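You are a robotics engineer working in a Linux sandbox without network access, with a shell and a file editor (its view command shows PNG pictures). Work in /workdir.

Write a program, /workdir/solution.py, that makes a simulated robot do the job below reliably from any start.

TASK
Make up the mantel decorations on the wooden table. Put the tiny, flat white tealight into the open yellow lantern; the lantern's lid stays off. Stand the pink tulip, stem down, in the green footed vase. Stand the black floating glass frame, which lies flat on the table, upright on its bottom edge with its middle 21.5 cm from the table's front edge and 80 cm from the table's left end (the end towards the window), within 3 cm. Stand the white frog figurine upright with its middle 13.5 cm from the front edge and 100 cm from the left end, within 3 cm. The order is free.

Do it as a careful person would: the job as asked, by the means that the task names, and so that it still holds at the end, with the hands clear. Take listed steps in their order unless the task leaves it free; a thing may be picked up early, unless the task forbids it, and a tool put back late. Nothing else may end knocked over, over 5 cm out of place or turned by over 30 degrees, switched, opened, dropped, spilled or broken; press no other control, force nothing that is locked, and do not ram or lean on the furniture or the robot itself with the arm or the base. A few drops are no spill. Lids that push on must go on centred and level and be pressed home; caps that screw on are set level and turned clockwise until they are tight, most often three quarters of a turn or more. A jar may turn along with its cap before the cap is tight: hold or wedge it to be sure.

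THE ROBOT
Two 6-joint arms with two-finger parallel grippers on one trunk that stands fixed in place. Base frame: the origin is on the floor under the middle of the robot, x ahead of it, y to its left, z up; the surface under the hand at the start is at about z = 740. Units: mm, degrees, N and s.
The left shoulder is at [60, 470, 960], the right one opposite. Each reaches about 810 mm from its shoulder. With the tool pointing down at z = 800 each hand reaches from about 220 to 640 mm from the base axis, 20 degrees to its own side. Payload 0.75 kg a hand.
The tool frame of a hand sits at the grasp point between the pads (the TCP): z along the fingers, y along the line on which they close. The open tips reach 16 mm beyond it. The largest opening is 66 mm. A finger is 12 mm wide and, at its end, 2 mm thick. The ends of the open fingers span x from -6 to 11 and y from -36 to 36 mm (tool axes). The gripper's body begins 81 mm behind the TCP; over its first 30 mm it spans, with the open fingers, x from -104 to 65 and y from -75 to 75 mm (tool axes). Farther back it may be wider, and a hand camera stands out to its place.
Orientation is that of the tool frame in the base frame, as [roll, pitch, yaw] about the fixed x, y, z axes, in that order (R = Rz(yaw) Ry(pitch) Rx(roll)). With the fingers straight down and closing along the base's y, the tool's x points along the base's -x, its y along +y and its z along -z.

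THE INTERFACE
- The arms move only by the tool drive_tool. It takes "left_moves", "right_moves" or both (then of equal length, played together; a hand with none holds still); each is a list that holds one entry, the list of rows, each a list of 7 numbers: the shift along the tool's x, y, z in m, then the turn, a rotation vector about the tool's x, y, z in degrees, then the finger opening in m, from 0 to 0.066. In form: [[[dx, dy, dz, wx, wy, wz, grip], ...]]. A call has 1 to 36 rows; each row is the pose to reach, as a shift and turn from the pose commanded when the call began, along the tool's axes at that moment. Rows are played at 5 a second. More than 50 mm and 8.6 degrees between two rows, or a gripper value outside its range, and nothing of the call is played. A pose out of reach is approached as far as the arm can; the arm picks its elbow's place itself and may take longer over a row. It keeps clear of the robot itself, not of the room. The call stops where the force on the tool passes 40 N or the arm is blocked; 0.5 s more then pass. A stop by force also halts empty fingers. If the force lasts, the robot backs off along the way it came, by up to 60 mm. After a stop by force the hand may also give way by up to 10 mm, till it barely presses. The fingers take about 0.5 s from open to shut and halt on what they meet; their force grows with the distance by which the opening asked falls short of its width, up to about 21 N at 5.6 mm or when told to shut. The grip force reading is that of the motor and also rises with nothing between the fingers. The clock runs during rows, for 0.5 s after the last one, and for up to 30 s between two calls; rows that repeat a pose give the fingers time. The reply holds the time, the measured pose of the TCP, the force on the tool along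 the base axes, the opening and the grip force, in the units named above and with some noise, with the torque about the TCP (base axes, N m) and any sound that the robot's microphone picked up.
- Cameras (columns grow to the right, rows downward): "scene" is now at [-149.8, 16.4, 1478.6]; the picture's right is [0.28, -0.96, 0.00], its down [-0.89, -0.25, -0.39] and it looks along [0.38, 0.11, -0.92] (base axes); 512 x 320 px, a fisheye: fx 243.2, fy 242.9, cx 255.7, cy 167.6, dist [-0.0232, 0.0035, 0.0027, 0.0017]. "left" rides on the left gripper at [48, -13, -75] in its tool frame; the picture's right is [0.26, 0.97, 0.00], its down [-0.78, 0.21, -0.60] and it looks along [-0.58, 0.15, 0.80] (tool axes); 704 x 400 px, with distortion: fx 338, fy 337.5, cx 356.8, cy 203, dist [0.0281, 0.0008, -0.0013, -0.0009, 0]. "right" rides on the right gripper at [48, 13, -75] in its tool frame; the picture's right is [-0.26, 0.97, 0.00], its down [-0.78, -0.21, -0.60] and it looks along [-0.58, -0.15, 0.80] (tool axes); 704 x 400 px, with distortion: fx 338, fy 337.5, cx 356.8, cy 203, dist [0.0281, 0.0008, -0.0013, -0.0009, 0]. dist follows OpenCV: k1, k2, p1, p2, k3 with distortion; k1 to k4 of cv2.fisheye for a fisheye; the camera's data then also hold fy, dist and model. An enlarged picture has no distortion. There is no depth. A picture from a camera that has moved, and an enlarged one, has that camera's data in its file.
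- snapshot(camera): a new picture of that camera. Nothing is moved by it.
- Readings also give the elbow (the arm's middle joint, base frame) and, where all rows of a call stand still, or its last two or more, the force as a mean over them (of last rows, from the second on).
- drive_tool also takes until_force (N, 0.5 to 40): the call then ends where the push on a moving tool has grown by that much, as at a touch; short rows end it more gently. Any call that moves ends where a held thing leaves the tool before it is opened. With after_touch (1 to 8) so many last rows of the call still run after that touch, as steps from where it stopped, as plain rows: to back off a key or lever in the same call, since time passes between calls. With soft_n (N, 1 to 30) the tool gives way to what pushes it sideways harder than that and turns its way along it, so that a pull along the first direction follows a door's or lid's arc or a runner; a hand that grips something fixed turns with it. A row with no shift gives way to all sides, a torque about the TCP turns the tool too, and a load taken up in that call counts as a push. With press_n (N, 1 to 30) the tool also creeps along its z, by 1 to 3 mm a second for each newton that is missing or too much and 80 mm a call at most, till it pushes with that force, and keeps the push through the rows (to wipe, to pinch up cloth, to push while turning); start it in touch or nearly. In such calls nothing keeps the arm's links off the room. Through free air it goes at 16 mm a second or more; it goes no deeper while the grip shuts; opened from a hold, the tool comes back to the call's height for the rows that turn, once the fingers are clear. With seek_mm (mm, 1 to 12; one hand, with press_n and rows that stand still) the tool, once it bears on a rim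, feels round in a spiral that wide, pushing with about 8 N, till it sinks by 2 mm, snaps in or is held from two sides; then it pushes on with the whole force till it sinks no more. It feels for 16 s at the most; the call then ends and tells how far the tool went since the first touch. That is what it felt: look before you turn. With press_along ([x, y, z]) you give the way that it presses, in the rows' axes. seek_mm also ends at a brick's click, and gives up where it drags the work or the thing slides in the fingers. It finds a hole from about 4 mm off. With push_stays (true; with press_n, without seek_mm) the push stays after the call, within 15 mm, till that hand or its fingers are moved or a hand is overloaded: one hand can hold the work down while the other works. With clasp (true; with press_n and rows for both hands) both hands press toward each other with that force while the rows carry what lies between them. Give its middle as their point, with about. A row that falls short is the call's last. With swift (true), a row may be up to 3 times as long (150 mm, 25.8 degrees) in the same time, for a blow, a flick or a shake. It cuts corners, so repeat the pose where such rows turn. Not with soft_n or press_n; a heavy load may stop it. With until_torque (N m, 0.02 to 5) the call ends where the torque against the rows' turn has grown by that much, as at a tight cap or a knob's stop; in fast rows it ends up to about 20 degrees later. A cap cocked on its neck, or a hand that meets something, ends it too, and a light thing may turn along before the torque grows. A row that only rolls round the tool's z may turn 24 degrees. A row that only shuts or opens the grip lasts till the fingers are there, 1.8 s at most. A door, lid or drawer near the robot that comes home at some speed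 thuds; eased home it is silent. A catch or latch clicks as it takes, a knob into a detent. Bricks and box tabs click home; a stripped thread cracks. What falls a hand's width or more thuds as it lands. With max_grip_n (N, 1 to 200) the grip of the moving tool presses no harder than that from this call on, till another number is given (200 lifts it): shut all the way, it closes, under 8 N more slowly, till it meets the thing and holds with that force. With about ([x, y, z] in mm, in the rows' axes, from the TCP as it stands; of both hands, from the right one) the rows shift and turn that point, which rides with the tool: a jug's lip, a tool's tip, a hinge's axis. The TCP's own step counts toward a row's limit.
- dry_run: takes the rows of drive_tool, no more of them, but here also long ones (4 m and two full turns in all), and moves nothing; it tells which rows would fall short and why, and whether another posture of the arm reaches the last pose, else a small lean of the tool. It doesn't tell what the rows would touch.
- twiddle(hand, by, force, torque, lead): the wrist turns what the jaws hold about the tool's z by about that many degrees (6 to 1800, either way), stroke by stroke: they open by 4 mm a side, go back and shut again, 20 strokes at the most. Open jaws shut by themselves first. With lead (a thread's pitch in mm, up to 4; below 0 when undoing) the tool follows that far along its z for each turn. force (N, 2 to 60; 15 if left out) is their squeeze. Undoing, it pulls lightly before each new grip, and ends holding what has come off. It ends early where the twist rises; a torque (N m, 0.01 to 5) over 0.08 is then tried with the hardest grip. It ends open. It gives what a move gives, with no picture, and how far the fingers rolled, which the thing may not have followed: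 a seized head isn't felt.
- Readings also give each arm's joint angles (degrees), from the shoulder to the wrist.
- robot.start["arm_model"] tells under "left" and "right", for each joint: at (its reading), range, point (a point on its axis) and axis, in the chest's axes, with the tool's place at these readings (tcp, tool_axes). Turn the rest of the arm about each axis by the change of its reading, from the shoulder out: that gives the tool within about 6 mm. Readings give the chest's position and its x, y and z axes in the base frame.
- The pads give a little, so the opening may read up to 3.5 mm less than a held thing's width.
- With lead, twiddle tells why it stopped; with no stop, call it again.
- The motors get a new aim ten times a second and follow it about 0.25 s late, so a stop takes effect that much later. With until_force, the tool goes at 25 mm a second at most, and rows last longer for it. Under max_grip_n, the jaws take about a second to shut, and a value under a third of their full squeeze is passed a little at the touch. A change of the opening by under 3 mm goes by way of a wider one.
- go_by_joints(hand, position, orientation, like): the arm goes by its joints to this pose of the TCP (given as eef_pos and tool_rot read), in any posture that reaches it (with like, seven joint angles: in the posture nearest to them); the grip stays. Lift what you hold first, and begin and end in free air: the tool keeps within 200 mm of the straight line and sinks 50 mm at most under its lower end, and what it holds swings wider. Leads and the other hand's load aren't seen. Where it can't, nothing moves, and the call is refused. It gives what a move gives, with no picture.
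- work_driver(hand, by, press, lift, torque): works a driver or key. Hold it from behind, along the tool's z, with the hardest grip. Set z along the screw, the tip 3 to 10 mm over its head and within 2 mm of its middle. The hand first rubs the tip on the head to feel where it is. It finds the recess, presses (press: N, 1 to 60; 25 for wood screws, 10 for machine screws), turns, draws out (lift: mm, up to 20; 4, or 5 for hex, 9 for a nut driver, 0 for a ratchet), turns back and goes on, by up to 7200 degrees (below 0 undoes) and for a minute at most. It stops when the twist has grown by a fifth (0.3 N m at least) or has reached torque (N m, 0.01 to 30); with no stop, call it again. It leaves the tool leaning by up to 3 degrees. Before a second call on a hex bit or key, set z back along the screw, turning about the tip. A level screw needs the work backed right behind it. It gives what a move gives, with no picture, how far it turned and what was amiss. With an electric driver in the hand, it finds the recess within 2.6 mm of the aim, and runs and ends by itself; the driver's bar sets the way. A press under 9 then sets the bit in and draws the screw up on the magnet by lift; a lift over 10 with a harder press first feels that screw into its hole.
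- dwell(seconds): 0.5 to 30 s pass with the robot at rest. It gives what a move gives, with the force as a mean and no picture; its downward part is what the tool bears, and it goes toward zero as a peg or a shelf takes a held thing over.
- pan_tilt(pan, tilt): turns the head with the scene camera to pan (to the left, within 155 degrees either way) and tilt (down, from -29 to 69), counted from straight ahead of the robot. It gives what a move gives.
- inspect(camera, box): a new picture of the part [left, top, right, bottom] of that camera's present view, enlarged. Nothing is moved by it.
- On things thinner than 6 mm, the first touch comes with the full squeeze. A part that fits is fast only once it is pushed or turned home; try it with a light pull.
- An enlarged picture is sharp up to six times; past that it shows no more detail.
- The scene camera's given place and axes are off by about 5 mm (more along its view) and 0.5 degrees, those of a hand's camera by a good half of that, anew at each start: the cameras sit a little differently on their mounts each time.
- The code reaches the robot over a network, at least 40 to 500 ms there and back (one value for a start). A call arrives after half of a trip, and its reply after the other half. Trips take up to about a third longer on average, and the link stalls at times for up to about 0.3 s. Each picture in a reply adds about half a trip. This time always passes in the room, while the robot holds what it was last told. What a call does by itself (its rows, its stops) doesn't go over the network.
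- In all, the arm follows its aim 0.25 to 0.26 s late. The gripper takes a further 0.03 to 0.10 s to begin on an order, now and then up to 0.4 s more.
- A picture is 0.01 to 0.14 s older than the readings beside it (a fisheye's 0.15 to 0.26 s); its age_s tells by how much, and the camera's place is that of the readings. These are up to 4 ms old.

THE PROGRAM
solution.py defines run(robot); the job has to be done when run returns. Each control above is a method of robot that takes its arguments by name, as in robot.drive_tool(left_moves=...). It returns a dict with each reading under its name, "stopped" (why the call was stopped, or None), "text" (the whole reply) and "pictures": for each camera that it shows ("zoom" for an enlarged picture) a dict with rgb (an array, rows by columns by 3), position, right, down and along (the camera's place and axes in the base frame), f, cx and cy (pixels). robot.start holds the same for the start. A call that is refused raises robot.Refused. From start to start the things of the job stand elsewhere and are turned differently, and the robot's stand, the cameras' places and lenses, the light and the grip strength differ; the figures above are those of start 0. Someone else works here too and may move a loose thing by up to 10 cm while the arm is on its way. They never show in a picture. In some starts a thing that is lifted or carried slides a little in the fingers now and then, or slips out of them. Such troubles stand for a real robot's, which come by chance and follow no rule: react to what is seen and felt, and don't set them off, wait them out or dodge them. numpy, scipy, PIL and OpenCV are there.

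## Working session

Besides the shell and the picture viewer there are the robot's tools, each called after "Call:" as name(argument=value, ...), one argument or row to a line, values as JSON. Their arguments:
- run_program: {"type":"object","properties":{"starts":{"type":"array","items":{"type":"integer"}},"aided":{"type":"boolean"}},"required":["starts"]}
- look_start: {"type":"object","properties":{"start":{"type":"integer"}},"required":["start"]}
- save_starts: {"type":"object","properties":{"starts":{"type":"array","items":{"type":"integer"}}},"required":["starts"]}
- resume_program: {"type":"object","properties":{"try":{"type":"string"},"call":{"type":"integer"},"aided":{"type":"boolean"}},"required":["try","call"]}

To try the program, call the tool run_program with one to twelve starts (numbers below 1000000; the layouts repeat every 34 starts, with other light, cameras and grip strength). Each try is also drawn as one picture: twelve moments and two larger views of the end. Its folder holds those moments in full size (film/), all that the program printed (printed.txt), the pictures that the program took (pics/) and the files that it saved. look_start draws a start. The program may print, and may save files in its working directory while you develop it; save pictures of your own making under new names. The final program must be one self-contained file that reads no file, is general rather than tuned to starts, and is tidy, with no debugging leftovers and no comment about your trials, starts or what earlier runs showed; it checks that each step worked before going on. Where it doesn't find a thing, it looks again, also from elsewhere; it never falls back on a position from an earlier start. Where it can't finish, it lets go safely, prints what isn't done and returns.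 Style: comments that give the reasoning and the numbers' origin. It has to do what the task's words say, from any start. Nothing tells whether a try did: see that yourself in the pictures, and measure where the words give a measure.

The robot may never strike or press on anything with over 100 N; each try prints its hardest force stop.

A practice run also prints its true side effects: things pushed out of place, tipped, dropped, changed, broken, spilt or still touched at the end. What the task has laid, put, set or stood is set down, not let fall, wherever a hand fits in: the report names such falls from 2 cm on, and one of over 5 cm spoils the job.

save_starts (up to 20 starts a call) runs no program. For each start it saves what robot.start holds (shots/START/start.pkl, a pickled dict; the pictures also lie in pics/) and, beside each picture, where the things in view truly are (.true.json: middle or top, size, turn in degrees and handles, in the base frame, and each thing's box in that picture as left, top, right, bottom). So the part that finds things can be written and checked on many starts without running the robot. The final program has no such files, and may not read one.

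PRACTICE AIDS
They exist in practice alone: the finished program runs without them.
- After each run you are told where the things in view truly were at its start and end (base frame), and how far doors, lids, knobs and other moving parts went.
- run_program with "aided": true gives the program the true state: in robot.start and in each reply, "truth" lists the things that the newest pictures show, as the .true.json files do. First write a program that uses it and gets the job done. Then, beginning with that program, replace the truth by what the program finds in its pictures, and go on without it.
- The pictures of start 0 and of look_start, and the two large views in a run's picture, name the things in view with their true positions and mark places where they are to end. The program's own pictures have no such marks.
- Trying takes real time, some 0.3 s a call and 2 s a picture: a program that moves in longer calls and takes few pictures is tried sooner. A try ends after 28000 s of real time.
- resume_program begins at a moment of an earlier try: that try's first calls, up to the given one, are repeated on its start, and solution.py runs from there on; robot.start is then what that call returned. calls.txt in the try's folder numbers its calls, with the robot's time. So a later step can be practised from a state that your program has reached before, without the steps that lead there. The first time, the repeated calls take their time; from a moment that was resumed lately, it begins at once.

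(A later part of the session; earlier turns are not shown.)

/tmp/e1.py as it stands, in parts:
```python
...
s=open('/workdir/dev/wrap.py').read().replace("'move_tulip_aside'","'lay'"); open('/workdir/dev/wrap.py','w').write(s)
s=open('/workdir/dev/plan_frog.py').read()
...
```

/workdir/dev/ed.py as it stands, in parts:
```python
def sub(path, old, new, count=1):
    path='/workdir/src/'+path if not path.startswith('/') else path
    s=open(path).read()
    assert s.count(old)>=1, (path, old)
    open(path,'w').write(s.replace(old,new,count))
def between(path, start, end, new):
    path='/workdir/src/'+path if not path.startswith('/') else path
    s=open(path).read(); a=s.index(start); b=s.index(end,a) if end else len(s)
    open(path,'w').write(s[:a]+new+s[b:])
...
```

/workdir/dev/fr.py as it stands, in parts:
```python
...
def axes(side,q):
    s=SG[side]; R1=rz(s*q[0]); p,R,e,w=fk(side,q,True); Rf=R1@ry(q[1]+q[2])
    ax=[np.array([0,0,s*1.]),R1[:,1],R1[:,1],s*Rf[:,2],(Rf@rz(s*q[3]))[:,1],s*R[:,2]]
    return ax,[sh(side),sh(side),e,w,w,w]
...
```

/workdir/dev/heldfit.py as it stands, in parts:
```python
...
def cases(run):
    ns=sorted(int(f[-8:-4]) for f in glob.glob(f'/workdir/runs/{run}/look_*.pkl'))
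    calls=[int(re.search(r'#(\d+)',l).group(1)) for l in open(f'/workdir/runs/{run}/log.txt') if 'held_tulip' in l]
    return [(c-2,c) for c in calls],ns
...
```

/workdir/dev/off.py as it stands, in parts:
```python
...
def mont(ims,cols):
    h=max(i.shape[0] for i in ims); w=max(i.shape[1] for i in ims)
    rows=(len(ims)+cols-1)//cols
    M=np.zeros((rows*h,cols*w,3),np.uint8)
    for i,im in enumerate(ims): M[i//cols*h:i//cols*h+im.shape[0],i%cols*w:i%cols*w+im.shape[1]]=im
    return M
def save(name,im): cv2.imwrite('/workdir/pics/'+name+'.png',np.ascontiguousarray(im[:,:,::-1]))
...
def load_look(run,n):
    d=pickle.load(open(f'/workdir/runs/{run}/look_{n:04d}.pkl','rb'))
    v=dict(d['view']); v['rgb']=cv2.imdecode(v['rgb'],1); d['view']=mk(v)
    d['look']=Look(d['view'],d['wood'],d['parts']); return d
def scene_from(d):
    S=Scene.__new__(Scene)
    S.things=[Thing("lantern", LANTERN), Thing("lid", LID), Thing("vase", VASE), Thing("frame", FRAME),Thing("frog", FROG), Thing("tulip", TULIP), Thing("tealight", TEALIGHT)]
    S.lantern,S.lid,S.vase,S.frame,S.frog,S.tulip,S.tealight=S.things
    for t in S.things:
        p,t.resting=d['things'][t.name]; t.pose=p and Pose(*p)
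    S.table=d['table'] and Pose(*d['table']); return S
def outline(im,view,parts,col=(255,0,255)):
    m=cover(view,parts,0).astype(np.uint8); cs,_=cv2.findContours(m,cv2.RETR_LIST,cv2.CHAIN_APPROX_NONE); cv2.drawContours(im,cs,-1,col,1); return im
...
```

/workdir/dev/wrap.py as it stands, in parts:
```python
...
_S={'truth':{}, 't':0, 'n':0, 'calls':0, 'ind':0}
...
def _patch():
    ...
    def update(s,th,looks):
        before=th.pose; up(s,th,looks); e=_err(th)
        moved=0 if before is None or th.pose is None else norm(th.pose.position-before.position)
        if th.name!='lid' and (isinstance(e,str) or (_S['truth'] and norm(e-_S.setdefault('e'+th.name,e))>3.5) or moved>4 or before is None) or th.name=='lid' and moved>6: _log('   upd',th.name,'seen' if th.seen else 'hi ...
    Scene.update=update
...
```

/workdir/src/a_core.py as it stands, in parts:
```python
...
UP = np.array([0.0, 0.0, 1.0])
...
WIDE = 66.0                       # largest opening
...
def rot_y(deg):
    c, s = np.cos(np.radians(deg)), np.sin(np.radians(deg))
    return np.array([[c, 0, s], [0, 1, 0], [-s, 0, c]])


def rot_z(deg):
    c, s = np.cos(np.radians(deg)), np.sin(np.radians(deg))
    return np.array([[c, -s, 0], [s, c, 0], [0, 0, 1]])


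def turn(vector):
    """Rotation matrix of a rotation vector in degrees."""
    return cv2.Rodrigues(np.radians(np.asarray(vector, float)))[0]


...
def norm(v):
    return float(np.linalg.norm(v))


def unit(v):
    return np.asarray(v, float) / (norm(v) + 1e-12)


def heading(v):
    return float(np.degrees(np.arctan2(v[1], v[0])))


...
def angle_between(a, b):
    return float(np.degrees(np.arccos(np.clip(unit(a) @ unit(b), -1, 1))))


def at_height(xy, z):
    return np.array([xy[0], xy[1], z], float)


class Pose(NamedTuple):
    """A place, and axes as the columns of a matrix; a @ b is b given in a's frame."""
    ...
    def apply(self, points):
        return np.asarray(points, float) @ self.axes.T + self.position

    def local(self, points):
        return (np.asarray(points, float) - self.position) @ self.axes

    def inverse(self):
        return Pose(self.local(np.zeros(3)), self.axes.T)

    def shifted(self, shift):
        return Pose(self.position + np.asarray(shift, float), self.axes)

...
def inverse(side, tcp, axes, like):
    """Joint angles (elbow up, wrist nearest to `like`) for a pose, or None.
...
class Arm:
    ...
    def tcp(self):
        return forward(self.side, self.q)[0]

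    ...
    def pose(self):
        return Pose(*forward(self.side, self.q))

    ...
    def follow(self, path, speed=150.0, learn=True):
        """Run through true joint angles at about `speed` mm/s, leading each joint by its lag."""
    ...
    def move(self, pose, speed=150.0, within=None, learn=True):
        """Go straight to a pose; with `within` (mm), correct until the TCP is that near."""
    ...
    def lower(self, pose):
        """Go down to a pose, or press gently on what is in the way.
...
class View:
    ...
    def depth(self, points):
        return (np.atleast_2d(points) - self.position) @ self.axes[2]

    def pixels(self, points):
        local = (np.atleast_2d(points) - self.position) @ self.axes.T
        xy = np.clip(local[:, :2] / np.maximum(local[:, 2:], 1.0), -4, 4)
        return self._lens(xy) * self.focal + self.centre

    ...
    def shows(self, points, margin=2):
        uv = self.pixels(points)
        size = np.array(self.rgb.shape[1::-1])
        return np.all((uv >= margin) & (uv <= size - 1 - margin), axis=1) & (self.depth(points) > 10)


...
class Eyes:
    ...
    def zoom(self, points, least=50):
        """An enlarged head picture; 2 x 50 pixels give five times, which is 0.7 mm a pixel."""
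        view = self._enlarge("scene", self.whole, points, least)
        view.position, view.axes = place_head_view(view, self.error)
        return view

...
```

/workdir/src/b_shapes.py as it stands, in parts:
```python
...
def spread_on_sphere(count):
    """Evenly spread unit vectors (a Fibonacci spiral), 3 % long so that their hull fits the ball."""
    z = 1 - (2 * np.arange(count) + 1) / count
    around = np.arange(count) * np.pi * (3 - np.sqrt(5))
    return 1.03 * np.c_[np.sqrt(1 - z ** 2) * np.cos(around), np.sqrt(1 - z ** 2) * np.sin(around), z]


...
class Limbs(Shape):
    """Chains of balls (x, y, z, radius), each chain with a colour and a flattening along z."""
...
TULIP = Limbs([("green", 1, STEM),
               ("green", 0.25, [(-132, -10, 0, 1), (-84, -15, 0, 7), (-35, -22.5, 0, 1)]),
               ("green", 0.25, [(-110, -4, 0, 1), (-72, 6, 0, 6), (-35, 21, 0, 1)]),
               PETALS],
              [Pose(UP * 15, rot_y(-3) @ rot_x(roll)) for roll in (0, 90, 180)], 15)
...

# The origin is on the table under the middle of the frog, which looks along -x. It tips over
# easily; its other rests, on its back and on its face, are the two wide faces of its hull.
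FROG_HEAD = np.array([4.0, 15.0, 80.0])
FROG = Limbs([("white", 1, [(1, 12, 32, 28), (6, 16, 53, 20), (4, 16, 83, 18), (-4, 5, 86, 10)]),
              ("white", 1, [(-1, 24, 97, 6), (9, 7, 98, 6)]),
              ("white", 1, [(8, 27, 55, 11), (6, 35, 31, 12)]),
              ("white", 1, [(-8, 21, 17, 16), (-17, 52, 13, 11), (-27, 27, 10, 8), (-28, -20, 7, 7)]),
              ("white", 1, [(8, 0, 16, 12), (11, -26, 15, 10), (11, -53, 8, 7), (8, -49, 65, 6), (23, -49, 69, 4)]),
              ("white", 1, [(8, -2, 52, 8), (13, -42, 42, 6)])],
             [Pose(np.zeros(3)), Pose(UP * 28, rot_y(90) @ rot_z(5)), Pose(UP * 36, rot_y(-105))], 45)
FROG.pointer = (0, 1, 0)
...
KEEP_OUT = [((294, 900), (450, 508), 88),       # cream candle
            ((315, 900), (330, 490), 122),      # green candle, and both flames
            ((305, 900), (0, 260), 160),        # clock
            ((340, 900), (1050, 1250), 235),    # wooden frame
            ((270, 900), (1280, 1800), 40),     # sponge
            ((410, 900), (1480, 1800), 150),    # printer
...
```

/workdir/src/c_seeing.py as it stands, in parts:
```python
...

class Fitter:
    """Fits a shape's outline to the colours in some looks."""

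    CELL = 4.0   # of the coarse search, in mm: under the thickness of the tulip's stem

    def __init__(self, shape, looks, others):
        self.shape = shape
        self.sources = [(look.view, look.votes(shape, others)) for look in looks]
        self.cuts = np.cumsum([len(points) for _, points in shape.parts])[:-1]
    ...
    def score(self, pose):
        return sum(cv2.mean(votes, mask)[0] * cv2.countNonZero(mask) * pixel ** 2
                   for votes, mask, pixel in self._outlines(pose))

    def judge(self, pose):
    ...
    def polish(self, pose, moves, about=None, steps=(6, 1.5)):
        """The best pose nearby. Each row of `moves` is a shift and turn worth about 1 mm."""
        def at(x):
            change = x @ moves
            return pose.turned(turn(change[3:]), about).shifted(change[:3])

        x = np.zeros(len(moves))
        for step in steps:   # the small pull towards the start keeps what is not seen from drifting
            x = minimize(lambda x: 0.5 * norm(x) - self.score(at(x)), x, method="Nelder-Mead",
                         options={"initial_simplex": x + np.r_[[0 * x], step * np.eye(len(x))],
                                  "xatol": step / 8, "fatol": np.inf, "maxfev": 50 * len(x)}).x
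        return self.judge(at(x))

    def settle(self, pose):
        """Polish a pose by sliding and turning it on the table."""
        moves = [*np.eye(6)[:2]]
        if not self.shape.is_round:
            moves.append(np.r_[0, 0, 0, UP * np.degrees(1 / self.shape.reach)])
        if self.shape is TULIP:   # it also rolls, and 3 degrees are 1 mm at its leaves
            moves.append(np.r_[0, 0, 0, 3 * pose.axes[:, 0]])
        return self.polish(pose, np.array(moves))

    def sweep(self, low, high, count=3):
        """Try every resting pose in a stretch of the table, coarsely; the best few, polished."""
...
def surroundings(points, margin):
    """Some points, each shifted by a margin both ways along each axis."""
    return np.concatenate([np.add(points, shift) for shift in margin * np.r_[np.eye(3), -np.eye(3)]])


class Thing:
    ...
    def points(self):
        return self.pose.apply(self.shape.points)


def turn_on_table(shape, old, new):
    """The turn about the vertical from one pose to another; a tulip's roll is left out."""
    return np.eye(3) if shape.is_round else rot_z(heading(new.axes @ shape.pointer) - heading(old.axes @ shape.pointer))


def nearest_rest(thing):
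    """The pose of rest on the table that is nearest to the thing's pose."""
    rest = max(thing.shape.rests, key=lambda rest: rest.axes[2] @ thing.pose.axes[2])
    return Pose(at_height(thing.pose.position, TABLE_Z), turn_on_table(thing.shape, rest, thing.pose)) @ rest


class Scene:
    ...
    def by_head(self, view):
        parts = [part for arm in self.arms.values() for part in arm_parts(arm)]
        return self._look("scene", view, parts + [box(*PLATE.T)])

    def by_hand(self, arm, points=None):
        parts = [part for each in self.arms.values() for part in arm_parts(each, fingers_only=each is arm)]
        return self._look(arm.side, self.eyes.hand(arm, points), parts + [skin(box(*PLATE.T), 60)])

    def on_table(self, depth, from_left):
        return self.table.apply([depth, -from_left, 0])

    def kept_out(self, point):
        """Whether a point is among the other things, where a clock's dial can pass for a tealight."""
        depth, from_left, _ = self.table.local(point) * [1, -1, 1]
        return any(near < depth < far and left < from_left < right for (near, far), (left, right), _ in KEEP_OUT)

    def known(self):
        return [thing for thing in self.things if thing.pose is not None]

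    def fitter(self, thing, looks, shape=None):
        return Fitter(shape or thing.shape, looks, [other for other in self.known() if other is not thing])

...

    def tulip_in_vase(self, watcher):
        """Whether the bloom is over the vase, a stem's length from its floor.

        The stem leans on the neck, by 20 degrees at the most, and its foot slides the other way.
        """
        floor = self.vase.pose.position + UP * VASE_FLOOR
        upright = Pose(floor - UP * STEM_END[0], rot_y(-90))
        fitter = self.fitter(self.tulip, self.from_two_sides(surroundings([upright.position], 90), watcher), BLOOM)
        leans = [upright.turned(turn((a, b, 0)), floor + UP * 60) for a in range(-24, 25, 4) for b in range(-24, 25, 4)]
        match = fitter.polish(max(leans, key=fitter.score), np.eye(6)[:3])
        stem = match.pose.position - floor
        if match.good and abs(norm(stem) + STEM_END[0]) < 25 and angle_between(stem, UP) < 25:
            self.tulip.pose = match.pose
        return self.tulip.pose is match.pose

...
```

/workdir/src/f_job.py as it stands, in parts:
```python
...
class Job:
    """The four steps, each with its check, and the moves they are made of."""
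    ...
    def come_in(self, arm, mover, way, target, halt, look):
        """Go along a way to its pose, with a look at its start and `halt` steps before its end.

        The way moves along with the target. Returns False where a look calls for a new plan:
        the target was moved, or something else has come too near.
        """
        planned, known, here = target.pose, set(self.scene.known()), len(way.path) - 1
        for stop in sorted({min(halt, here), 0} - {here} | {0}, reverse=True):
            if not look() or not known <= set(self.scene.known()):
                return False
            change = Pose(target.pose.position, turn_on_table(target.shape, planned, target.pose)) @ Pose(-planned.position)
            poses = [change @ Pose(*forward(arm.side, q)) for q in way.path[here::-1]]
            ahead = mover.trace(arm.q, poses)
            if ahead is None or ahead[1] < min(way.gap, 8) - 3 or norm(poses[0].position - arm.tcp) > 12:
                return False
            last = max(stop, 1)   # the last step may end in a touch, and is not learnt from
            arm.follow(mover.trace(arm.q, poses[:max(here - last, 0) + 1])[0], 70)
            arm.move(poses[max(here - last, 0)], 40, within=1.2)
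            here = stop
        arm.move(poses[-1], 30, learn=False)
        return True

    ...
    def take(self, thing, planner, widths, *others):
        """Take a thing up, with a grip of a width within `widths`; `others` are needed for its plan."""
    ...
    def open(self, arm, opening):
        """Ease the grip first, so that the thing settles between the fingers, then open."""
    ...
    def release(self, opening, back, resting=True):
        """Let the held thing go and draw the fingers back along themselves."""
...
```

Call:
resume_program(
  try="022_start104",
  call=256,
  aided=true,
)

```text
start 104: the program ran to its end; ended at 555 s after 19 calls; force stops 0; side effects: white frog tipped; frog figurine was let fall 4 cm into its place; picture: runs/025_start104/film.png
truly, at the start (base frame, mm): tealight middle [325.0, 435.0, 748.0], turned 146.0 degrees; ceramic lantern middle [495.0, 211.0, 848.0], turned -176.0 degrees; silk tulip middle [466.0, 309.0, 751.0], turned -90.0 degrees; footed vase middle [434.0, 499.0, 828.0], turned 23.0 degrees; floating frame middle [454.0, -130.0, 755.0], turned 90.0 degrees; framing table top [625.0, -100.0, 740.0], turned -90.0 degrees; frog figurine middle [388.0, -441.0, 790.0], turned -90.0 degrees; glazed poppy photo middle [453.0, -130.0, 756.0], turned 90.0 degrees; floating frame pane middle [453.0, -130.0, 754.0], turned 90.0 degrees
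truly, at the end (base frame, mm): tealight middle [491.0, 214.0, 753.0], turned 132.0 degrees; ceramic lantern middle [495.0, 211.0, 848.0], turned -176.0 degrees; silk tulip middle [414.0, 488.0, 896.0], turned 101.0 degrees; footed vase middle [434.0, 499.0, 828.0], turned 23.0 degrees; floating frame middle [518.0, -7.0, 854.0], turned 90.0 degrees; framing table top [625.0, -100.0, 740.0], turned -90.0 degrees; frog figurine middle [449.0, -243.0, 772.0], turned -74.0 degrees; glazed poppy photo middle [517.0, -8.0, 853.0], turned 90.0 degrees; floating frame pane middle [519.0, -7.0, 853.0], turned 90.0 degrees; top rail middle [518.0, -7.0, 957.0], turned 90.0 degrees; glazed beach photo middle [680.0, -350.0, 853.0], turned 78.0 degrees; floating frame middle [680.0, -350.0, 854.0], turned 78.0 degrees; top rail middle [680.0, -350.0, 957.0], turned 78.0 degrees; sponge middle [630.0, -530.0, 756.0]; glazed desert photo middle [830.0, -371.0, 742.0], turned 0.0 degrees
truly, parts that move: green candle key slides from 0 (shut) to 2 (open) mm: -0 at the start, -0 to -0 on the way, -0 at the end; left framing table drawer slides from 0 (shut) to 685 (open) mm: 0 at the start, 0 to 0 on the way, 0 at the end; right framing table drawer slides from 0 (shut) to 685 (open) mm: 0 at the start, 0 to 0 on the way, 0 at the end
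7.3
start tcp [ 534.8 -190.   762.5] w 36.3 frog [516.0, -206.0, 772.0] yaw -70.0 tilt 90 in tool [23.1 -9.1 -9.3]
[0.9 0.3 0. ] [ 534.8 -188.8  762. ]
10 tcp [ 524.4 -191.4  765.5] w 35.6 frog [507.0, -208.0, 777.0] yaw -70.0 tilt 93 in tool [ 22.1 -10.2 -11. ]
20 tcp [ 520.5 -194.1  780.2] w 35.6 frog [502.0, -210.0, 791.0] yaw -70.0 tilt 92 in tool [ 22.7  -9.1 -10.6]
30 tcp [ 510.2 -197.   790.2] w 35.6 frog [492.0, -214.0, 801.0] yaw -70.0 tilt 92 in tool [ 22.8 -10.3 -10.6]
40 tcp [ 500.2 -201.   797.5] w 35.6 frog [483.0, -218.0, 808.0] yaw -69.0 tilt 92 in tool [ 21.9 -10.4 -10.3]
50 tcp [ 487.7 -204.5  805.3] w 35.6 frog [471.0, -222.0, 816.0] yaw -69.0 tilt 92 in tool [ 21.6 -11.  -10.6]
60 tcp [ 475.7 -209.6  814.3] w 35.6 frog [459.0, -227.0, 825.0] yaw -69.0 tilt 92 in tool [ 21.5 -11.  -10.5]
70 tcp [ 462.1 -213.2  814.9] w 35.6 frog [445.0, -230.0, 826.0] yaw -69.0 tilt 92 in tool [ 21.8 -10.4 -10.9]
80 tcp [ 448.2 -218.6  818.4] w 35.6 frog [431.0, -236.0, 829.0] yaw -69.0 tilt 92 in tool [ 22.  -10.9 -10.4]
90 tcp [ 434.1 -223.1  819.2] w 35.6 frog [417.0, -241.0, 830.0] yaw -69.0 tilt 92 in tool [ 22.  -11.4 -10.6]
relax tcp [ 433.8 -223.3  819.6] w 35.6 frog [417.0, -241.0, 830.0] yaw -69.0 tilt 92 in tool [ 21.7 -11.3 -10.3]
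open tcp [ 433.8 -223.3  819.6] w 39.5 frog [453.0, -240.0, 771.0] yaw -75.0 tilt 99 in tool [-13.1 -21.9  48.6]
open tcp [ 434.1 -223.1  819.6] w 43.4 frog [449.0, -243.0, 772.0] yaw -74.0 tilt 90 in tool [ -7.9 -23.6  47.6]
open tcp [ 434.1 -223.1  819.6] w 47.6 frog [449.0, -243.0, 772.0] yaw -74.0 tilt 90 in tool [ -7.9 -23.6  47.6]
open tcp [ 434.1 -223.1  819.6] w 65.4 frog [449.0, -243.0, 772.0] yaw -74.0 tilt 90 in tool [ -7.9 -23.6  47.6]
up tcp [ 434.9 -223.   879.6] w 65.4 frog [449.0, -243.0, 772.0] yaw -74.0 tilt 90 in tool [ -7.4 -23.1 107.6]
Not done: putting the tealight into the lantern; the tulip into the vase; the frame upright at its place; the frog at its place.
```

```bash
cd /workdir && for f in runs/01[6-9]*/log.txt runs/02[02]*/log.txt; do python - $f <<'E'
import sys,re,numpy as np
out=[]
for l in open(sys.argv[1]):
    m=re.search(r'(\d+) #(\d+) +truth ([a-z ]+) \[(.*?)\] -> \[(.*?)\] yaw (\S+) tilt (\d+)',l)
    if m:
        a,b=(np.array(m[i].split(','),float) for i in(4,5))
        if np.linalg.norm((a-b)[:2])>9 and a[2]<860 and abs(a[2]-b[2])<25 and not(m[3]=='silk tulip' and a[2]>800): out.append(f"#{m[2]} {m[3].split()[-1] if 'frog' not in m[3] else 'frog'} {(b-a)[:2]} t{m[7]}")
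print(sys.argv[1][5:17],out[:5])
E
done
cat > /tmp/t.py <<'E'
exec(open('/workdir/dev/off.py').read())
for n in (288,299):
    d=load_look('022_start114',n); S=scene_from(d); print(d['truth']['frog figurine'])
    F=S.fitter(S.frog,[d['look']]); c=np.array([S.on_table(-10,1600),S.on_table(380,0)])[:,:2]
    for m in F.sweep(c.min(0),c.max(0),6): print(m.pose.position,m.pose.axes[:,2],'%.0f %.2f %.2f %.2f'%m[1:],m.good,S.kept_out(m.pose.position))
E
python /tmp/t.py
```

```text
016_start102 []
016_start103 ['#158 frog [ -4. -54.] t11', '#159 frog [ 43. -56.] t90']
016_start104 []
016_start105 []
016_start112 []
016_start121 []
016_start128 ['#152 tulip [-19.  -1.] t87', '#217 frog [ 66. -34.] t26', '#218 frog [ 56. -20.] t90', '#353 frog [36.  0.] t85', '#356 frog [22. -1.] t100']
016_start134 []
018_start103 ['#28 frog [-10.   6.] t91', '#30 frog [-12.   3.] t91', '#32 frog [-13.   7.] t91']
019_start103 []
019_start104 []
019_start105 []
019_start128 []
020_start104 ['#115 tulip [-1.  9.] t86', '#121 tulip [10.  0.] t93', '#122 tulip [-26.  -1.] t90', '#123 tulip [-11.   1.] t87', '#201 frame [-24.   0.] t7']
020_start105 ['#213 frog [50. -5.] t0']
020_start106 []
020_start107 ['#185 frog [-65. -53.] t100']
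020_start108 ['#24 lantern [-35. -77.] t0']
020_start109 []
020_start110 []
020_start128 []
022_start104 ['#117 tulip [ 0. 10.] t86', '#125 tulip [-18.  -1.] t87', '#235 frog [9. 5.] t19', '#236 frog [69. -2.] t90']
022_start111 ['#193 frog [ 49. -81.] t98', '#224 frog [ 12. -11.] t99', '#227 frog [ -2. -22.] t90']
022_start113 []
022_start114 ['#210 frog [9. 5.] t19', '#211 frog [66. -2.] t91']
022_start115 []
022_start116 ['#183 frog [137.   6.] t94']
022_start117 ['#179 frog [-30.  62.] t0']
022_start118 ['#122 tulip [-1. 10.] t86']
{'name': 'frog figurine', 'centre': [539.0, -174.0, 773.0], 'size': [124.0, 69.0, 99.0], 'yaw': -111.0, 'tilt': 100, 'foot_top_z': [722.0, 824.0]}
[ 494.1 -157.   768. ] [ 1.  -0.3  0. ] 5954 1.00 0.87 0.08 True False
[545.6 860.1 740. ] [0. 0. 1.] 7456 0.78 0.98 0.15 True False
[582.6 852.4 768. ] [-0.9  0.5  0. ] 6590 0.75 0.99 0.60 False False
[ 522.4 -200.5  768. ] [0.4 0.9 0. ] 4239 1.00 0.78 0.13 True False
[547.3 839.2 768. ] [0.8 0.6 0. ] 5296 0.65 0.93 0.46 False False
[576.1 387.  740. ] [0. 0. 1.] 546 1.00 0.56 0.09 False True
{'name': 'frog figurine', 'centre': [539.0, -174.0, 773.0], 'size': [124.0, 69.0, 99.0], 'yaw': -111.0, 'tilt': 100, 'foot_top_z': [722.0, 824.0]}
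[ 493.4 -156.2  768. ] [ 1.  -0.3  0. ] 5952 1.00 0.87 0.07 True False
[545.7 860.5 740. ] [0. 0. 1.] 7468 0.78 0.99 0.14 True False
[582.6 852.4 768. ] [-0.9  0.5  0. ] 6579 0.75 0.99 0.60 False False
[ 522.6 -200.6  768. ] [0.4 0.9 0. ] 4232 1.00 0.78 0.13 True False
[546.8 837.2 768. ] [0.8 0.6 0. ] 5292 0.65 0.93 0.46 False False
[575.1 386.1 740. ] [0. 0. 1.] 530 1.00 0.56 0.09 False True
```

```bash
cd /workdir && cat > dev/rests.py <<'E'
exec(open('/workdir/dev/off.py').read())
from collections import defaultdict
groups=defaultdict(list)
for run in sorted(glob.glob('runs/0[12]*')):
    for f in sorted(glob.glob(run+'/look_*.pkl')):
        d=pickle.load(open(f,'rb')); t=d['truth'].get('frog figurine')
        if t and t['tilt']>60 and d['things']['frog'][1]: groups[(run[5:],tuple(t['centre']),t['yaw'],t['tilt'])].append(int(f[-8:-4]))
ims=[]
for k,ns in groups.items():
    ds=[load_look(k[0],n) for n in ns]; c=np.array(k[1])
    ds=[d for d in ds if d['view'].shows(c,25)[0] and d['view'].rgb.shape[0]<700]
    hand=[d for d in ds if d['cam']!='scene'][:2]; ds=[d for d in ds if d['cam']=='scene'][:1]+hand
    if not ds: continue
    S=scene_from(ds[0]); F=S.fitter(S.frog,[d['look'] for d in ds])
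    def at(x,R):
        A=turn(x[2:]*1.0)@R; z=-(FROG.points@A[2]).min(); p=c+np.r_[x[:2],0]-A@[0,0,49.5]; return Pose(at_height(p,740+z),A)
    c0=[rot_z(y)@rot_y(t)@rot_z(r) for y in range(0,360,15) for t in (85,100) for r in range(0,360,20)]
    c0=sorted(c0,key=lambda R:-F.score(at(np.zeros(5),R)))[:4]; best=None
    for R in c0:
        x=np.zeros(5)
        for st in(6,2): x=minimize(lambda x:-F.score(at(x,R)),x,method='Nelder-Mead',options={'initial_simplex':x+np.r_[[0*x],st*np.eye(5)],'maxfev':300}).x
        m=F.judge(at(x,R))
        if best is None or m.score>best.score: best=m
    p=best.pose; up=p.axes[2]
    print(k,len(hand),'up',np.round(up,2).tolist(),'tilt %.0f roll %.0f z %.1f'%(angle_between(up,UP),heading([-up[0],up[1]]),p.position[2]-740),'cerr',p.apply([0,0,49.5])-c,'yaw %.0f'%heading(-p.axes[:,1]),'pur %.2f spill %.2f'%best[3:])
    for d in ds[:2]:
        im=outline(d['view'].rgb.copy(),d['view'],[p.apply(q) for _,q in FROG.parts]); u,v=d['view'].pixels(c)[0].astype(int); r=int(85*d['view'].focal[0]/d['view'].depth(c)[0])
        im=cv2.getRectSubPix(im,(2*r,2*r),(int(u),int(v))); im=cv2.resize(im,(220,220),interpolation=cv2.INTER_AREA); cv2.putText(im,f'{k[0][:3]}/{k[0][-3:]} t{k[3]}',(3,12),0,0.45,(255,0,0)); ims.append(im)
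save('a',mont(ims,7))
E
python dev/rests.py
```

```text
('016_start103', (391.0, -562.0, 772.0), -111.0, 90) 0 up [-0.99, 0.11, 0.02] tilt 89 roll 6 z 30.6 cerr [ 1.4  2.6 -0.4] yaw -111 pur 0.97 spill 0.01
('016_start128', (530.0, -493.0, 772.0), -90.0, 90) 2 up [-1.0, 0.07, 0.05] tilt 87 roll 4 z 26.9 cerr [-3.3 -5.  -2.7] yaw -91 pur 0.95 spill 0.00
('016_start128', (526.0, -493.0, 772.0), -90.0, 90) 2 up [-1.0, 0.07, 0.05] tilt 87 roll 4 z 27.2 cerr [-1.9 -6.  -2.6] yaw -91 pur 0.97 spill 0.00
('016_start128', (587.0, -493.0, 773.0), -95.0, 100) 1 up [-0.98, -0.14, -0.17] tilt 100 roll -8 z 38.1 cerr [-4.1 -6.9 -3.2] yaw -95 pur 0.93 spill 0.01
('016_start128', (599.0, -505.0, 773.0), -108.0, 100) 2 up [-0.98, -0.14, -0.15] tilt 99 roll -8 z 36.6 cerr [-3.7 -7.5 -3.8] yaw -109 pur 0.97 spill 0.00
('016_start128', (606.0, -529.0, 773.0), -133.0, 100) 0 up [-0.98, -0.13, -0.14] tilt 98 roll -8 z 35.4 cerr [-2.3 -7.4 -4.3] yaw -135 pur 0.97 spill 0.00
('018_start103', (343.0, -540.0, 845.0), -111.0, 91) 1 up [-0.98, 0.12, 0.14] tilt 82 roll 7 z 23.0 cerr [ 22.1 -11.4 -75.1] yaw 98 pur 0.97 spill 0.61
('020_start107', (354.0, -375.0, 773.0), -76.0, 100) 2 up [-0.98, -0.14, -0.13] tilt 98 roll -8 z 35.3 cerr [-4.2  1.1 -4.3] yaw -77 pur 0.96 spill 0.01
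('022_start104', (518.0, -206.0, 772.0), -70.0, 90) 1 up [-0.99, 0.1, 0.08] tilt 86 roll 5 z 26.1 cerr [-8.8 -8.1 -2. ] yaw -70 pur 0.95 spill 0.00
('022_start111', (425.0, -513.0, 776.0), -95.0, 98) 2 up [-0.85, -0.51, -0.11] tilt 96 roll -31 z 39.4 cerr [-5.5 -1.8 -2. ] yaw -94 pur 0.97 spill 0.01
('022_start111', (435.0, -545.0, 772.0), -84.0, 90) 2 up [-1.0, 0.07, 0.05] tilt 87 roll 4 z 26.8 cerr [-3.4 -0.6 -2.7] yaw -84 pur 0.96 spill 0.00
('022_start114', (465.0, -151.0, 772.0), -74.0, 90) 1 up [-0.99, 0.09, 0.06] tilt 87 roll 5 z 26.9 cerr [-1.8  5.4 -2.1] yaw -73 pur 0.96 spill 0.00
('022_start114', (519.0, -138.0, 772.0), -53.0, 90) 1 up [-1.0, 0.07, 0.04] tilt 88 roll 4 z 27.6 cerr [-1.1  4.7 -2.5] yaw -54 pur 0.93 spill 0.00
('022_start116', (550.0, -466.0, 772.0), -72.0, 91) 1 up [-1.0, 0.03, -0.0] tilt 90 roll 2 z 29.1 cerr [ 4.  10.4 -3.1] yaw -75 pur 0.90 spill 0.00
('022_start116', (549.0, -466.0, 772.0), -72.0, 90) 0 up [-1.0, 0.08, 0.05] tilt 87 roll 5 z 27.6 cerr [ 3.2  7.  -2.1] yaw -70 pur 0.99 spill 0.00
```

View /workdir/pics/a.png

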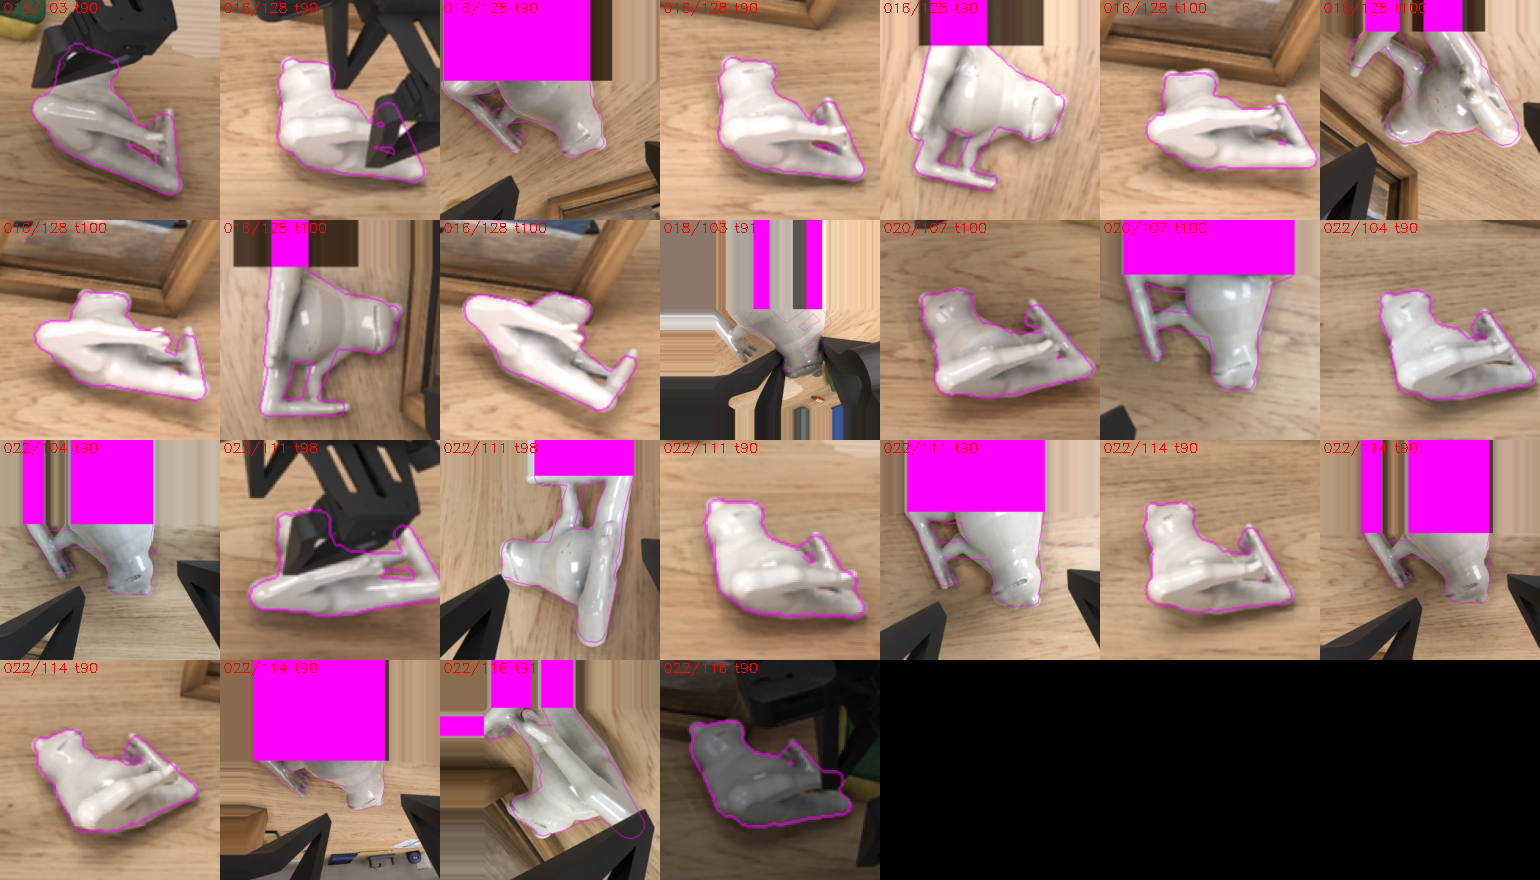

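```bash
cd /workdir && cat dev/mc.py dev/ed.py; sed -n 1,25p dev/plan_all.py; python - <<'E'
exec(open('/workdir/dev/off.py').read())
from scipy.spatial import ConvexHull
P=FROG.points; H=ConvexHull(P); com=np.array([3.,10,37])
# drop simulation: roll downhill on the hull from many directions
from collections import Counter
C=Counter()
for u in spread_on_sphere(300):
    u=unit(u); h=lambda u:-( (P-com)@unit(u)).min()
    r=minimize(h,u,method='Nelder-Mead',options={'initial_simplex':u+np.r_[[[0,0,0]],0.05*np.eye(3)],'xatol':1e-3}); v=unit(r.x)
    C[tuple(np.round(v*8)/8)+(round(h(v)),)]+=1
for k,n in C.most_common(12): print(k,n)
E
```

```text
__name__='x'; exec(open('/workdir/dev/plan_all.py').read())
def free(S,th):
    P=S.table.local(th.points())*[1,-1,1]
    return P[:,0].min()>5 and P[:,1].min()>5 and min(to_box(P,*np.array([a,b,(-100,h)],float).T).min() for a,b,h in KEEP_OUT)>0 and all(min(o.shape.distance(o.pose.local(th.points())).min(),th.shape.distance(th.pose.local(o.points())).min())>5 for o in S.known() if o is not th)
def whole(S,out):
    def routes(p,th,w):
        Mover(S,p.side,p.opening).route(PARK,p.way.path[-1])
        c=Mover(S,p.side,40,(),th,p.grasp); o=c.best_out(p.way.path[0]); c.route(o.path[-1],w.path[-1]); return min(o.gap,w.gap,p.way.gap)
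    out.append('teal'); p=tealight_pick(S); w=tealight_drop(S,p.side,p.grasp); out.append('%.0f'%routes(p,S.tealight,w)); S.tealight.pose=S.lantern.pose
    out.append('tulip')
    if cramped(S,tulip_pick):
        with suppress(NoRoom):
            p=stem_pick(S); w=laying(S,S.tulip,p.side,p.grasp,26,tulip_berths(S,S.tulip.pose)); out.append('stem%.0f'%routes(p,S.tulip,w)); S.tulip.pose=w.pose@p.grasp.inverse()
    p=tulip_pick(S); w=tulip_insertion(S,p.side,p.grasp); out.append('%.0f'%routes(p,S.tulip,w)); S.tulip.pose=w.pose@p.grasp.inverse()
    for name,th,pk,cy in (('frame',S.frame,frame_pick,frame_carry),('frog',S.frog,frog_pick,frog_carry)):
        out.append(name); p=pk(S); Mover(S,p.side,p.opening).route(PARK,p.way.path[-1]); c=cy(S,p.side,p.grasp,p.way.path[0],th.pose); th.pose=c.goal; out.append('%.0f/%.0f t%.0f'%(p.way.gap,c.merit,angle_between(p.way.pose.axes[:,2],-UP)))
def case(seed,which=None):
    rng=np.random.default_rng(seed); s=int(rng.integers(34)); S=scene_of(s)
    th=getattr(S,which or ['lantern','vase','tulip','tealight','frame','frog'][seed%6]); p0=th.pose
    for _ in range(200):
        th.pose=p0.turned(rot_z(rng.uniform(-20,20))).shifted(rot_z(rng.uniform(0,360))@[rng.uniform(40,100),0,0])
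        if free(S,th): break
    else: th.pose=p0
    return S,[f'{seed} L{s} {th.name} {(th.pose.position-p0.position)[:2].round()}']
if len(sys.argv)>2:
  for seed in (range(int(sys.argv[1]),int(sys.argv[2])) if sys.argv[1]!='-' else map(int,sys.argv[2:])):
    S,out=case(seed,os.environ.get('WHICH')); t=time.time()
    try: whole(S,out)
    except Trouble as e: out.append('TROUBLE '+str(e)[:30])
    print(*out,'(%.0fs)'%(time.time()-t),flush=True)
def sub(path, old, new, count=1):
    path='/workdir/src/'+path if not path.startswith('/') else path
    s=open(path).read()
    assert s.count(old)>=1, (path, old)
    open(path,'w').write(s.replace(old,new,count))
def between(path, start, end, new):
    path='/workdir/src/'+path if not path.startswith('/') else path
    s=open(path).read(); a=s.index(start); b=s.index(end,a) if end else len(s)
    open(path,'w').write(s[:a]+new+s[b:])
A,B,C,D,E,F='a_core.py','b_shapes.py','c_seeing.py','d_room.py','e_plans.py','f_job.py'
exec(open('/workdir/dev/off.py').read())
import json,time
class FakeEyes:
    class whole: position=np.array([-133,0,1492.])
def scene_of(s):
    th={}
    for c in ['scene','left','right']:
        for t in json.load(open(f'/workdir/shots/{s}/pics/000_{c}.true.json'))['things']: th.setdefault(t['name'],t)
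    t=th['framing table']; t=np.array(t.get('top',t.get('centre')),float)
    S=Scene.__new__(Scene); S.eyes=FakeEyes
    S.things=[Thing("lantern", LANTERN), Thing("lid", LID), Thing("vase", VASE), Thing("frame", FRAME),Thing("frog", FROG), Thing("tulip", TULIP), Thing("tealight", TEALIGHT)]
    S.lantern,lid,S.vase,S.frame,S.frog,S.tulip,S.tealight=S.things
    S.table=Pose(t+[-320,900,0])
    P=lambda n:Pose(at_height(th[n]['centre'],740))
    S.lantern.pose=P('ceramic lantern');S.vase.pose=P('footed vase');S.tealight.pose=P('tealight');S.frog.pose=P('frog figurine')
    lid.pose=Pose(t+[-175,755,0]); S.frame.pose=Pose(t+[-171,-30,0])@FRAME.FLAT
    S.tulip.pose=Pose(t+[-159+105,411,0])@TULIP.rests[0]
    return S
def desc(w): 
    z=w.pose.axes[:,2]
    return f"gap {w.gap:.0f} m {w.merit:.0f} tilt {angle_between(z,-UP):.0f} hd {heading(z):.0f} xh {heading(w.pose.axes[:,0]):.0f} z {w.pose.position[2]:.0f} n{len(w.path)} q {np.round(w.path[0]).astype(int).tolist()}"
def plan(s):
    S=scene_of(s); print('START',s)
    for name,th,pk in (('teal',S.tealight,tealight_pick),('tulip',S.tulip,tulip_pick),('frame',S.frame,frame_pick),('frog',S.frog,frog_pick)):
        t=time.time()
(np.float64(1.0), np.float64(-0.0), np.float64(-0.25), 30) 98
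(np.float64(-1.0), np.float64(-0.0), np.float64(-0.125), 26) 43
(np.float64(-1.0), np.float64(0.125), np.float64(0.125), 26) 38
(np.float64(-0.875), np.float64(0.0), np.float64(0.375), 27) 36
(np.float64(-0.875), np.float64(-0.375), np.float64(-0.125), 26) 35
(np.float64(-0.625), np.float64(-0.25), np.float64(0.75), 30) 9
(np.float64(-1.0), np.float64(-0.25), np.float64(-0.125), 26) 6
(np.float64(-1.0), np.float64(0.125), np.float64(0.25), 27) 4
(np.float64(-0.875), np.float64(-0.5), np.float64(0.0), 27) 3
(np.float64(-1.0), np.float64(-0.125), np.float64(-0.125), 26) 2
(np.float64(-0.875), np.float64(-0.5), np.float64(0.125), 27) 2
(np.float64(-1.0), np.float64(0.125), np.float64(0.125), 27) 2
```

```bash
cd /workdir && cp -r src src_v1 && python - <<'E'
exec(open('dev/ed.py').read())
sub(B,'''# The origin is on the table under the middle of the frog, which looks along -x. It tips over
# easily; its other rests, on its back and on its face, are the two wide faces of its hull.
FROG_HEAD = np.array([4.0, 15.0, 80.0])
FROG = Limbs([("white", 1, [(1, 12, 32, 28), (6,''','''# The origin is on the table under the middle of the frog, which looks along -x. It sits so far
# back that a tilt of 6 degrees tips it over. Lying, it rolls on its round body by up to 30 degrees.
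FROG_HEAD = np.array([4.0, 15.0, 80.0])
FROG_BELLY = np.array([1.0, 12.0, 32.0])
FROG = Limbs([("white", 1, [(*FROG_BELLY, 28), (6,''')
sub(B,'''[Pose(np.zeros(3)), Pose(UP * 28, rot_y(90) @ rot_z(5)), Pose(UP * 36, rot_y(-105))], 45)''',
'''[Pose(np.zeros(3))] + [Pose(UP * 29, rot_y(tilt) @ rot_z(roll)) @ Pose(-FROG_BELLY)
                                    for tilt, roll in ((92, 0), (97, -28), (-105, 0))], 45)''')
sub(B,'''    ((340, 900), (1050, 1250), 235),    # wooden frame
''','''    ((362, 900), (1055, 1120), 235),    # wooden frame, which stands at a slant
            ((350, 900), (1120, 1180), 235),
            ((338, 900), (1180, 1245), 235),
''')
sub(C,'''            moves.append(np.r_[0, 0, 0, 3 * pose.axes[:, 0]])
        return''','''            moves.append(np.r_[0, 0, 0, 3 * pose.axes[:, 0]])
        if self.shape is FROG and not stands(pose):
            return self.polish(pose, np.eye(6)[[0, 1, 3, 4, 5]], pose.apply(FROG_BELLY))
        return''')
sub(C,'''class Fitter:''','''def stands(pose):
    return pose.axes[2, 2] > 0.9


class Fitter:''')
between(C,'    def kept_out(self','    def known(self','''    def kept_out(self, point):
        """Whether a point is off the table or among the other things; wall and clock are white too."""
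        depth, from_left, _ = self.table.local(point) * [1, -1, 1]
        return min(depth, from_left - 20) < 0 or any(near + 10 < depth < far and left < from_left < right
                                                     for (near, far), (left, right), _ in KEEP_OUT)

''')
sub(C,'''    def tulip_in_vase(self''','''    def held_frog(self, arm):
        """The frog's pose in the fingers, which turn it by some degrees; None if it is not seen there."""
        before = self.frog.pose
        looks = [self.by_hand(arm), self.by_head(self.eyes.zoom(surroundings(self.frog.points(), 40), 60))]
        match = self.fitter(self.frog, looks).polish(before, np.eye(6), before.apply(FROG_HEAD), (8, 3, 1))
        return match.pose if match.good else None

    def tulip_in_vase(self''')
sub(F,'''            change = Pose(target.pose.position, turn_on_table(target.shape, planned, target.pose)) @ Pose(-planned.position)
''','''            change = target.pose @ planned.inverse()
            if target.shape is TULIP:   # its roll does not matter
                change = Pose(target.pose.position, turn_on_table(TULIP, planned, target.pose)) @ Pose(-planned.position)
''')
E
cat > /tmp/body.py <<'E'
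def _fr(tag,arm):
    t=_S['truth']['frog figurine']; print('  ',tag,'z',round(arm.tcp[2]),'w',arm.width,'frog',t['centre'],'yaw',t['yaw'],'tilt',t['tilt'])
def _tl(p): return 'back %.1f side %.1f c %s'%(-np.degrees(p.axes[2,0]),np.degrees(p.axes[2,1]),p.apply([0,0,49.5]))
def work(s):
    sc=s.scene; frog=sc.frog
    for c in CS:
        h=s.take(frog,frog_pick,(28,50)); arm=h.arm
        arm.move(arm.pose.shifted(15*UP),40); h.follow(); print('C',c); _fr('lifted',arm)
        p=sc.held_frog(arm); print('   fit',p and _tl(p)); h.grasp=p.inverse()@arm.pose; frog.pose=p
        goal=nearest_rest(frog)@Pose(np.zeros(3),rot_y(-c))
        arm.move((goal@h.grasp).shifted(15*UP),40); h.follow(); _fr('turned',arm); p=sc.held_frog(arm); print('   fit',p and _tl(p))
        arm.lower((goal@h.grasp).shifted((-2+0.55*c)*UP)); _fr('down',arm)
        s.release(WIDE,50); _fr('free',arm)
        if _S['truth']['frog figurine']['tilt']>30: break
Job.work=work
CS=(3,6,9,13)
E
python dev/resume.py 022_start114 191 /tmp/body.py
```

```text
(no output)
```

Call:
resume_program(
  try="022_start114",
  call=191,
  aided=true,
)

```text
start 114: the program ran to its end; ended at 577 s after 103 calls; force stops 0; side effects: none; picture: runs/026_start114/film.png
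truly, at the start (base frame, mm): tealight middle [375.0, 281.0, 748.0], turned -158.0 degrees; ceramic lantern middle [479.0, 219.0, 848.0], turned -88.0 degrees; silk tulip middle [416.0, 359.0, 751.0], turned -90.0 degrees; footed vase middle [373.0, 510.0, 828.0], turned 14.0 degrees; floating frame middle [404.0, -80.0, 755.0], turned 90.0 degrees; framing table top [575.0, -50.0, 740.0], turned -90.0 degrees; frog figurine middle [439.0, -291.0, 790.0], turned -90.0 degrees; top rail middle [630.0, -300.0, 957.0], turned 78.0 degrees
truly, at the end (base frame, mm): tealight middle [479.0, 221.0, 753.0], turned -22.0 degrees; ceramic lantern middle [479.0, 219.0, 848.0], turned -88.0 degrees; silk tulip middle [365.0, 532.0, 898.0], turned -142.0 degrees; footed vase middle [373.0, 510.0, 828.0], turned 14.0 degrees; floating frame middle [467.0, 48.0, 854.0], turned 90.0 degrees; framing table top [575.0, -50.0, 740.0], turned -90.0 degrees; frog figurine middle [393.0, -308.0, 790.0], turned -70.0 degrees; glazed beach photo middle [630.0, -300.0, 853.0], turned 78.0 degrees; floating frame middle [630.0, -300.0, 854.0], turned 78.0 degrees; top rail middle [630.0, -300.0, 957.0], turned 78.0 degrees; sponge middle [580.0, -480.0, 756.0]; glazed poppy photo middle [466.0, 48.0, 853.0], turned 90.0 degrees; floating frame pane middle [468.0, 48.0, 853.0], turned 90.0 degrees; top rail middle [467.0, 48.0, 957.0], turned 90.0 degrees; right framing table drawer middle [603.0, -458.0, 611.0], slid to 0.0 (shut 0.0, open 685.0); glazed desert photo middle [780.0, -321.0, 742.0], turned 0.0 degrees
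truly, parts that move: green candle key slides from 0 (shut) to 2 (open) mm: -0 at the start, -0 to -0 on the way, -0 at the end; left framing table drawer slides from 0 (shut) to 685 (open) mm: 0 at the start, 0 to 0 on the way, 0 at the end; right framing table drawer slides from 0 (shut) to 685 (open) mm: 0 at the start, 0 to 0 on the way, 0 at the end
C 3
   lifted z 833 w 34.6 frog [437.0, -292.0, 804.0] yaw -88.0 tilt 2
   fit back 1.9 side -0.4 c [ 441.7 -286.5  801.3]
   turned z 837 w 34.5 frog [433.0, -292.0, 806.0] yaw -88.0 tilt 3
   fit back -2.7 side 1.2 c [ 438.1 -286.5  804.5]
   down z 821 w 34.5 frog [432.0, -293.0, 791.0] yaw -88.0 tilt 3
   free z 872 w 65.8 frog [433.0, -294.0, 790.0] yaw -88.0 tilt 0
C 6
   lifted z 834 w 34.6 frog [430.0, -296.0, 805.0] yaw -86.0 tilt 2
   fit back 2.3 side -0.1 c [ 434.3 -290.8  802.4]
   turned z 836 w 34.6 frog [422.0, -296.0, 806.0] yaw -86.0 tilt 6
   fit back -6.3 side 1.3 c [ 426.8 -290.3  803.8]
   down z 823 w 34.6 frog [422.0, -297.0, 792.0] yaw -86.0 tilt 6
   free z 873 w 66.0 frog [422.0, -298.0, 790.0] yaw -85.0 tilt 0
C 9
   lifted z 833 w 34.5 frog [419.0, -300.0, 803.0] yaw -82.0 tilt 3
   fit back 2.6 side 0.5 c [ 423.3 -294.8  801.6]
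   turned z 834 w 34.5 frog [408.0, -302.0, 805.0] yaw -83.0 tilt 9
   fit back -8.2 side 1.3 c [ 412.7 -296.4  803.4]
   down z 824 w 34.5 frog [409.0, -301.0, 794.0] yaw -82.0 tilt 9
   free z 873 w 66.1 frog [408.0, -303.0, 790.0] yaw -79.0 tilt 0
C 13
   lifted z 834 w 34.6 frog [406.0, -304.0, 805.0] yaw -77.0 tilt 3
   fit back 2.3 side 2.0 c [ 410.4 -299.1  804. ]
   turned z 834 w 34.6 frog [393.0, -306.0, 803.0] yaw -77.0 tilt 13
   fit back -12.5 side 0.5 c [ 396.8 -301.3  803. ]
   down z 824 w 34.1 frog [394.0, -306.0, 795.0] yaw -77.0 tilt 11
   free z 873 w 66.3 frog [393.0, -308.0, 790.0] yaw -70.0 tilt 0
Not done: putting the tealight into the lantern; the tulip into the vase; the frame upright at its place; the frog at its place.
```

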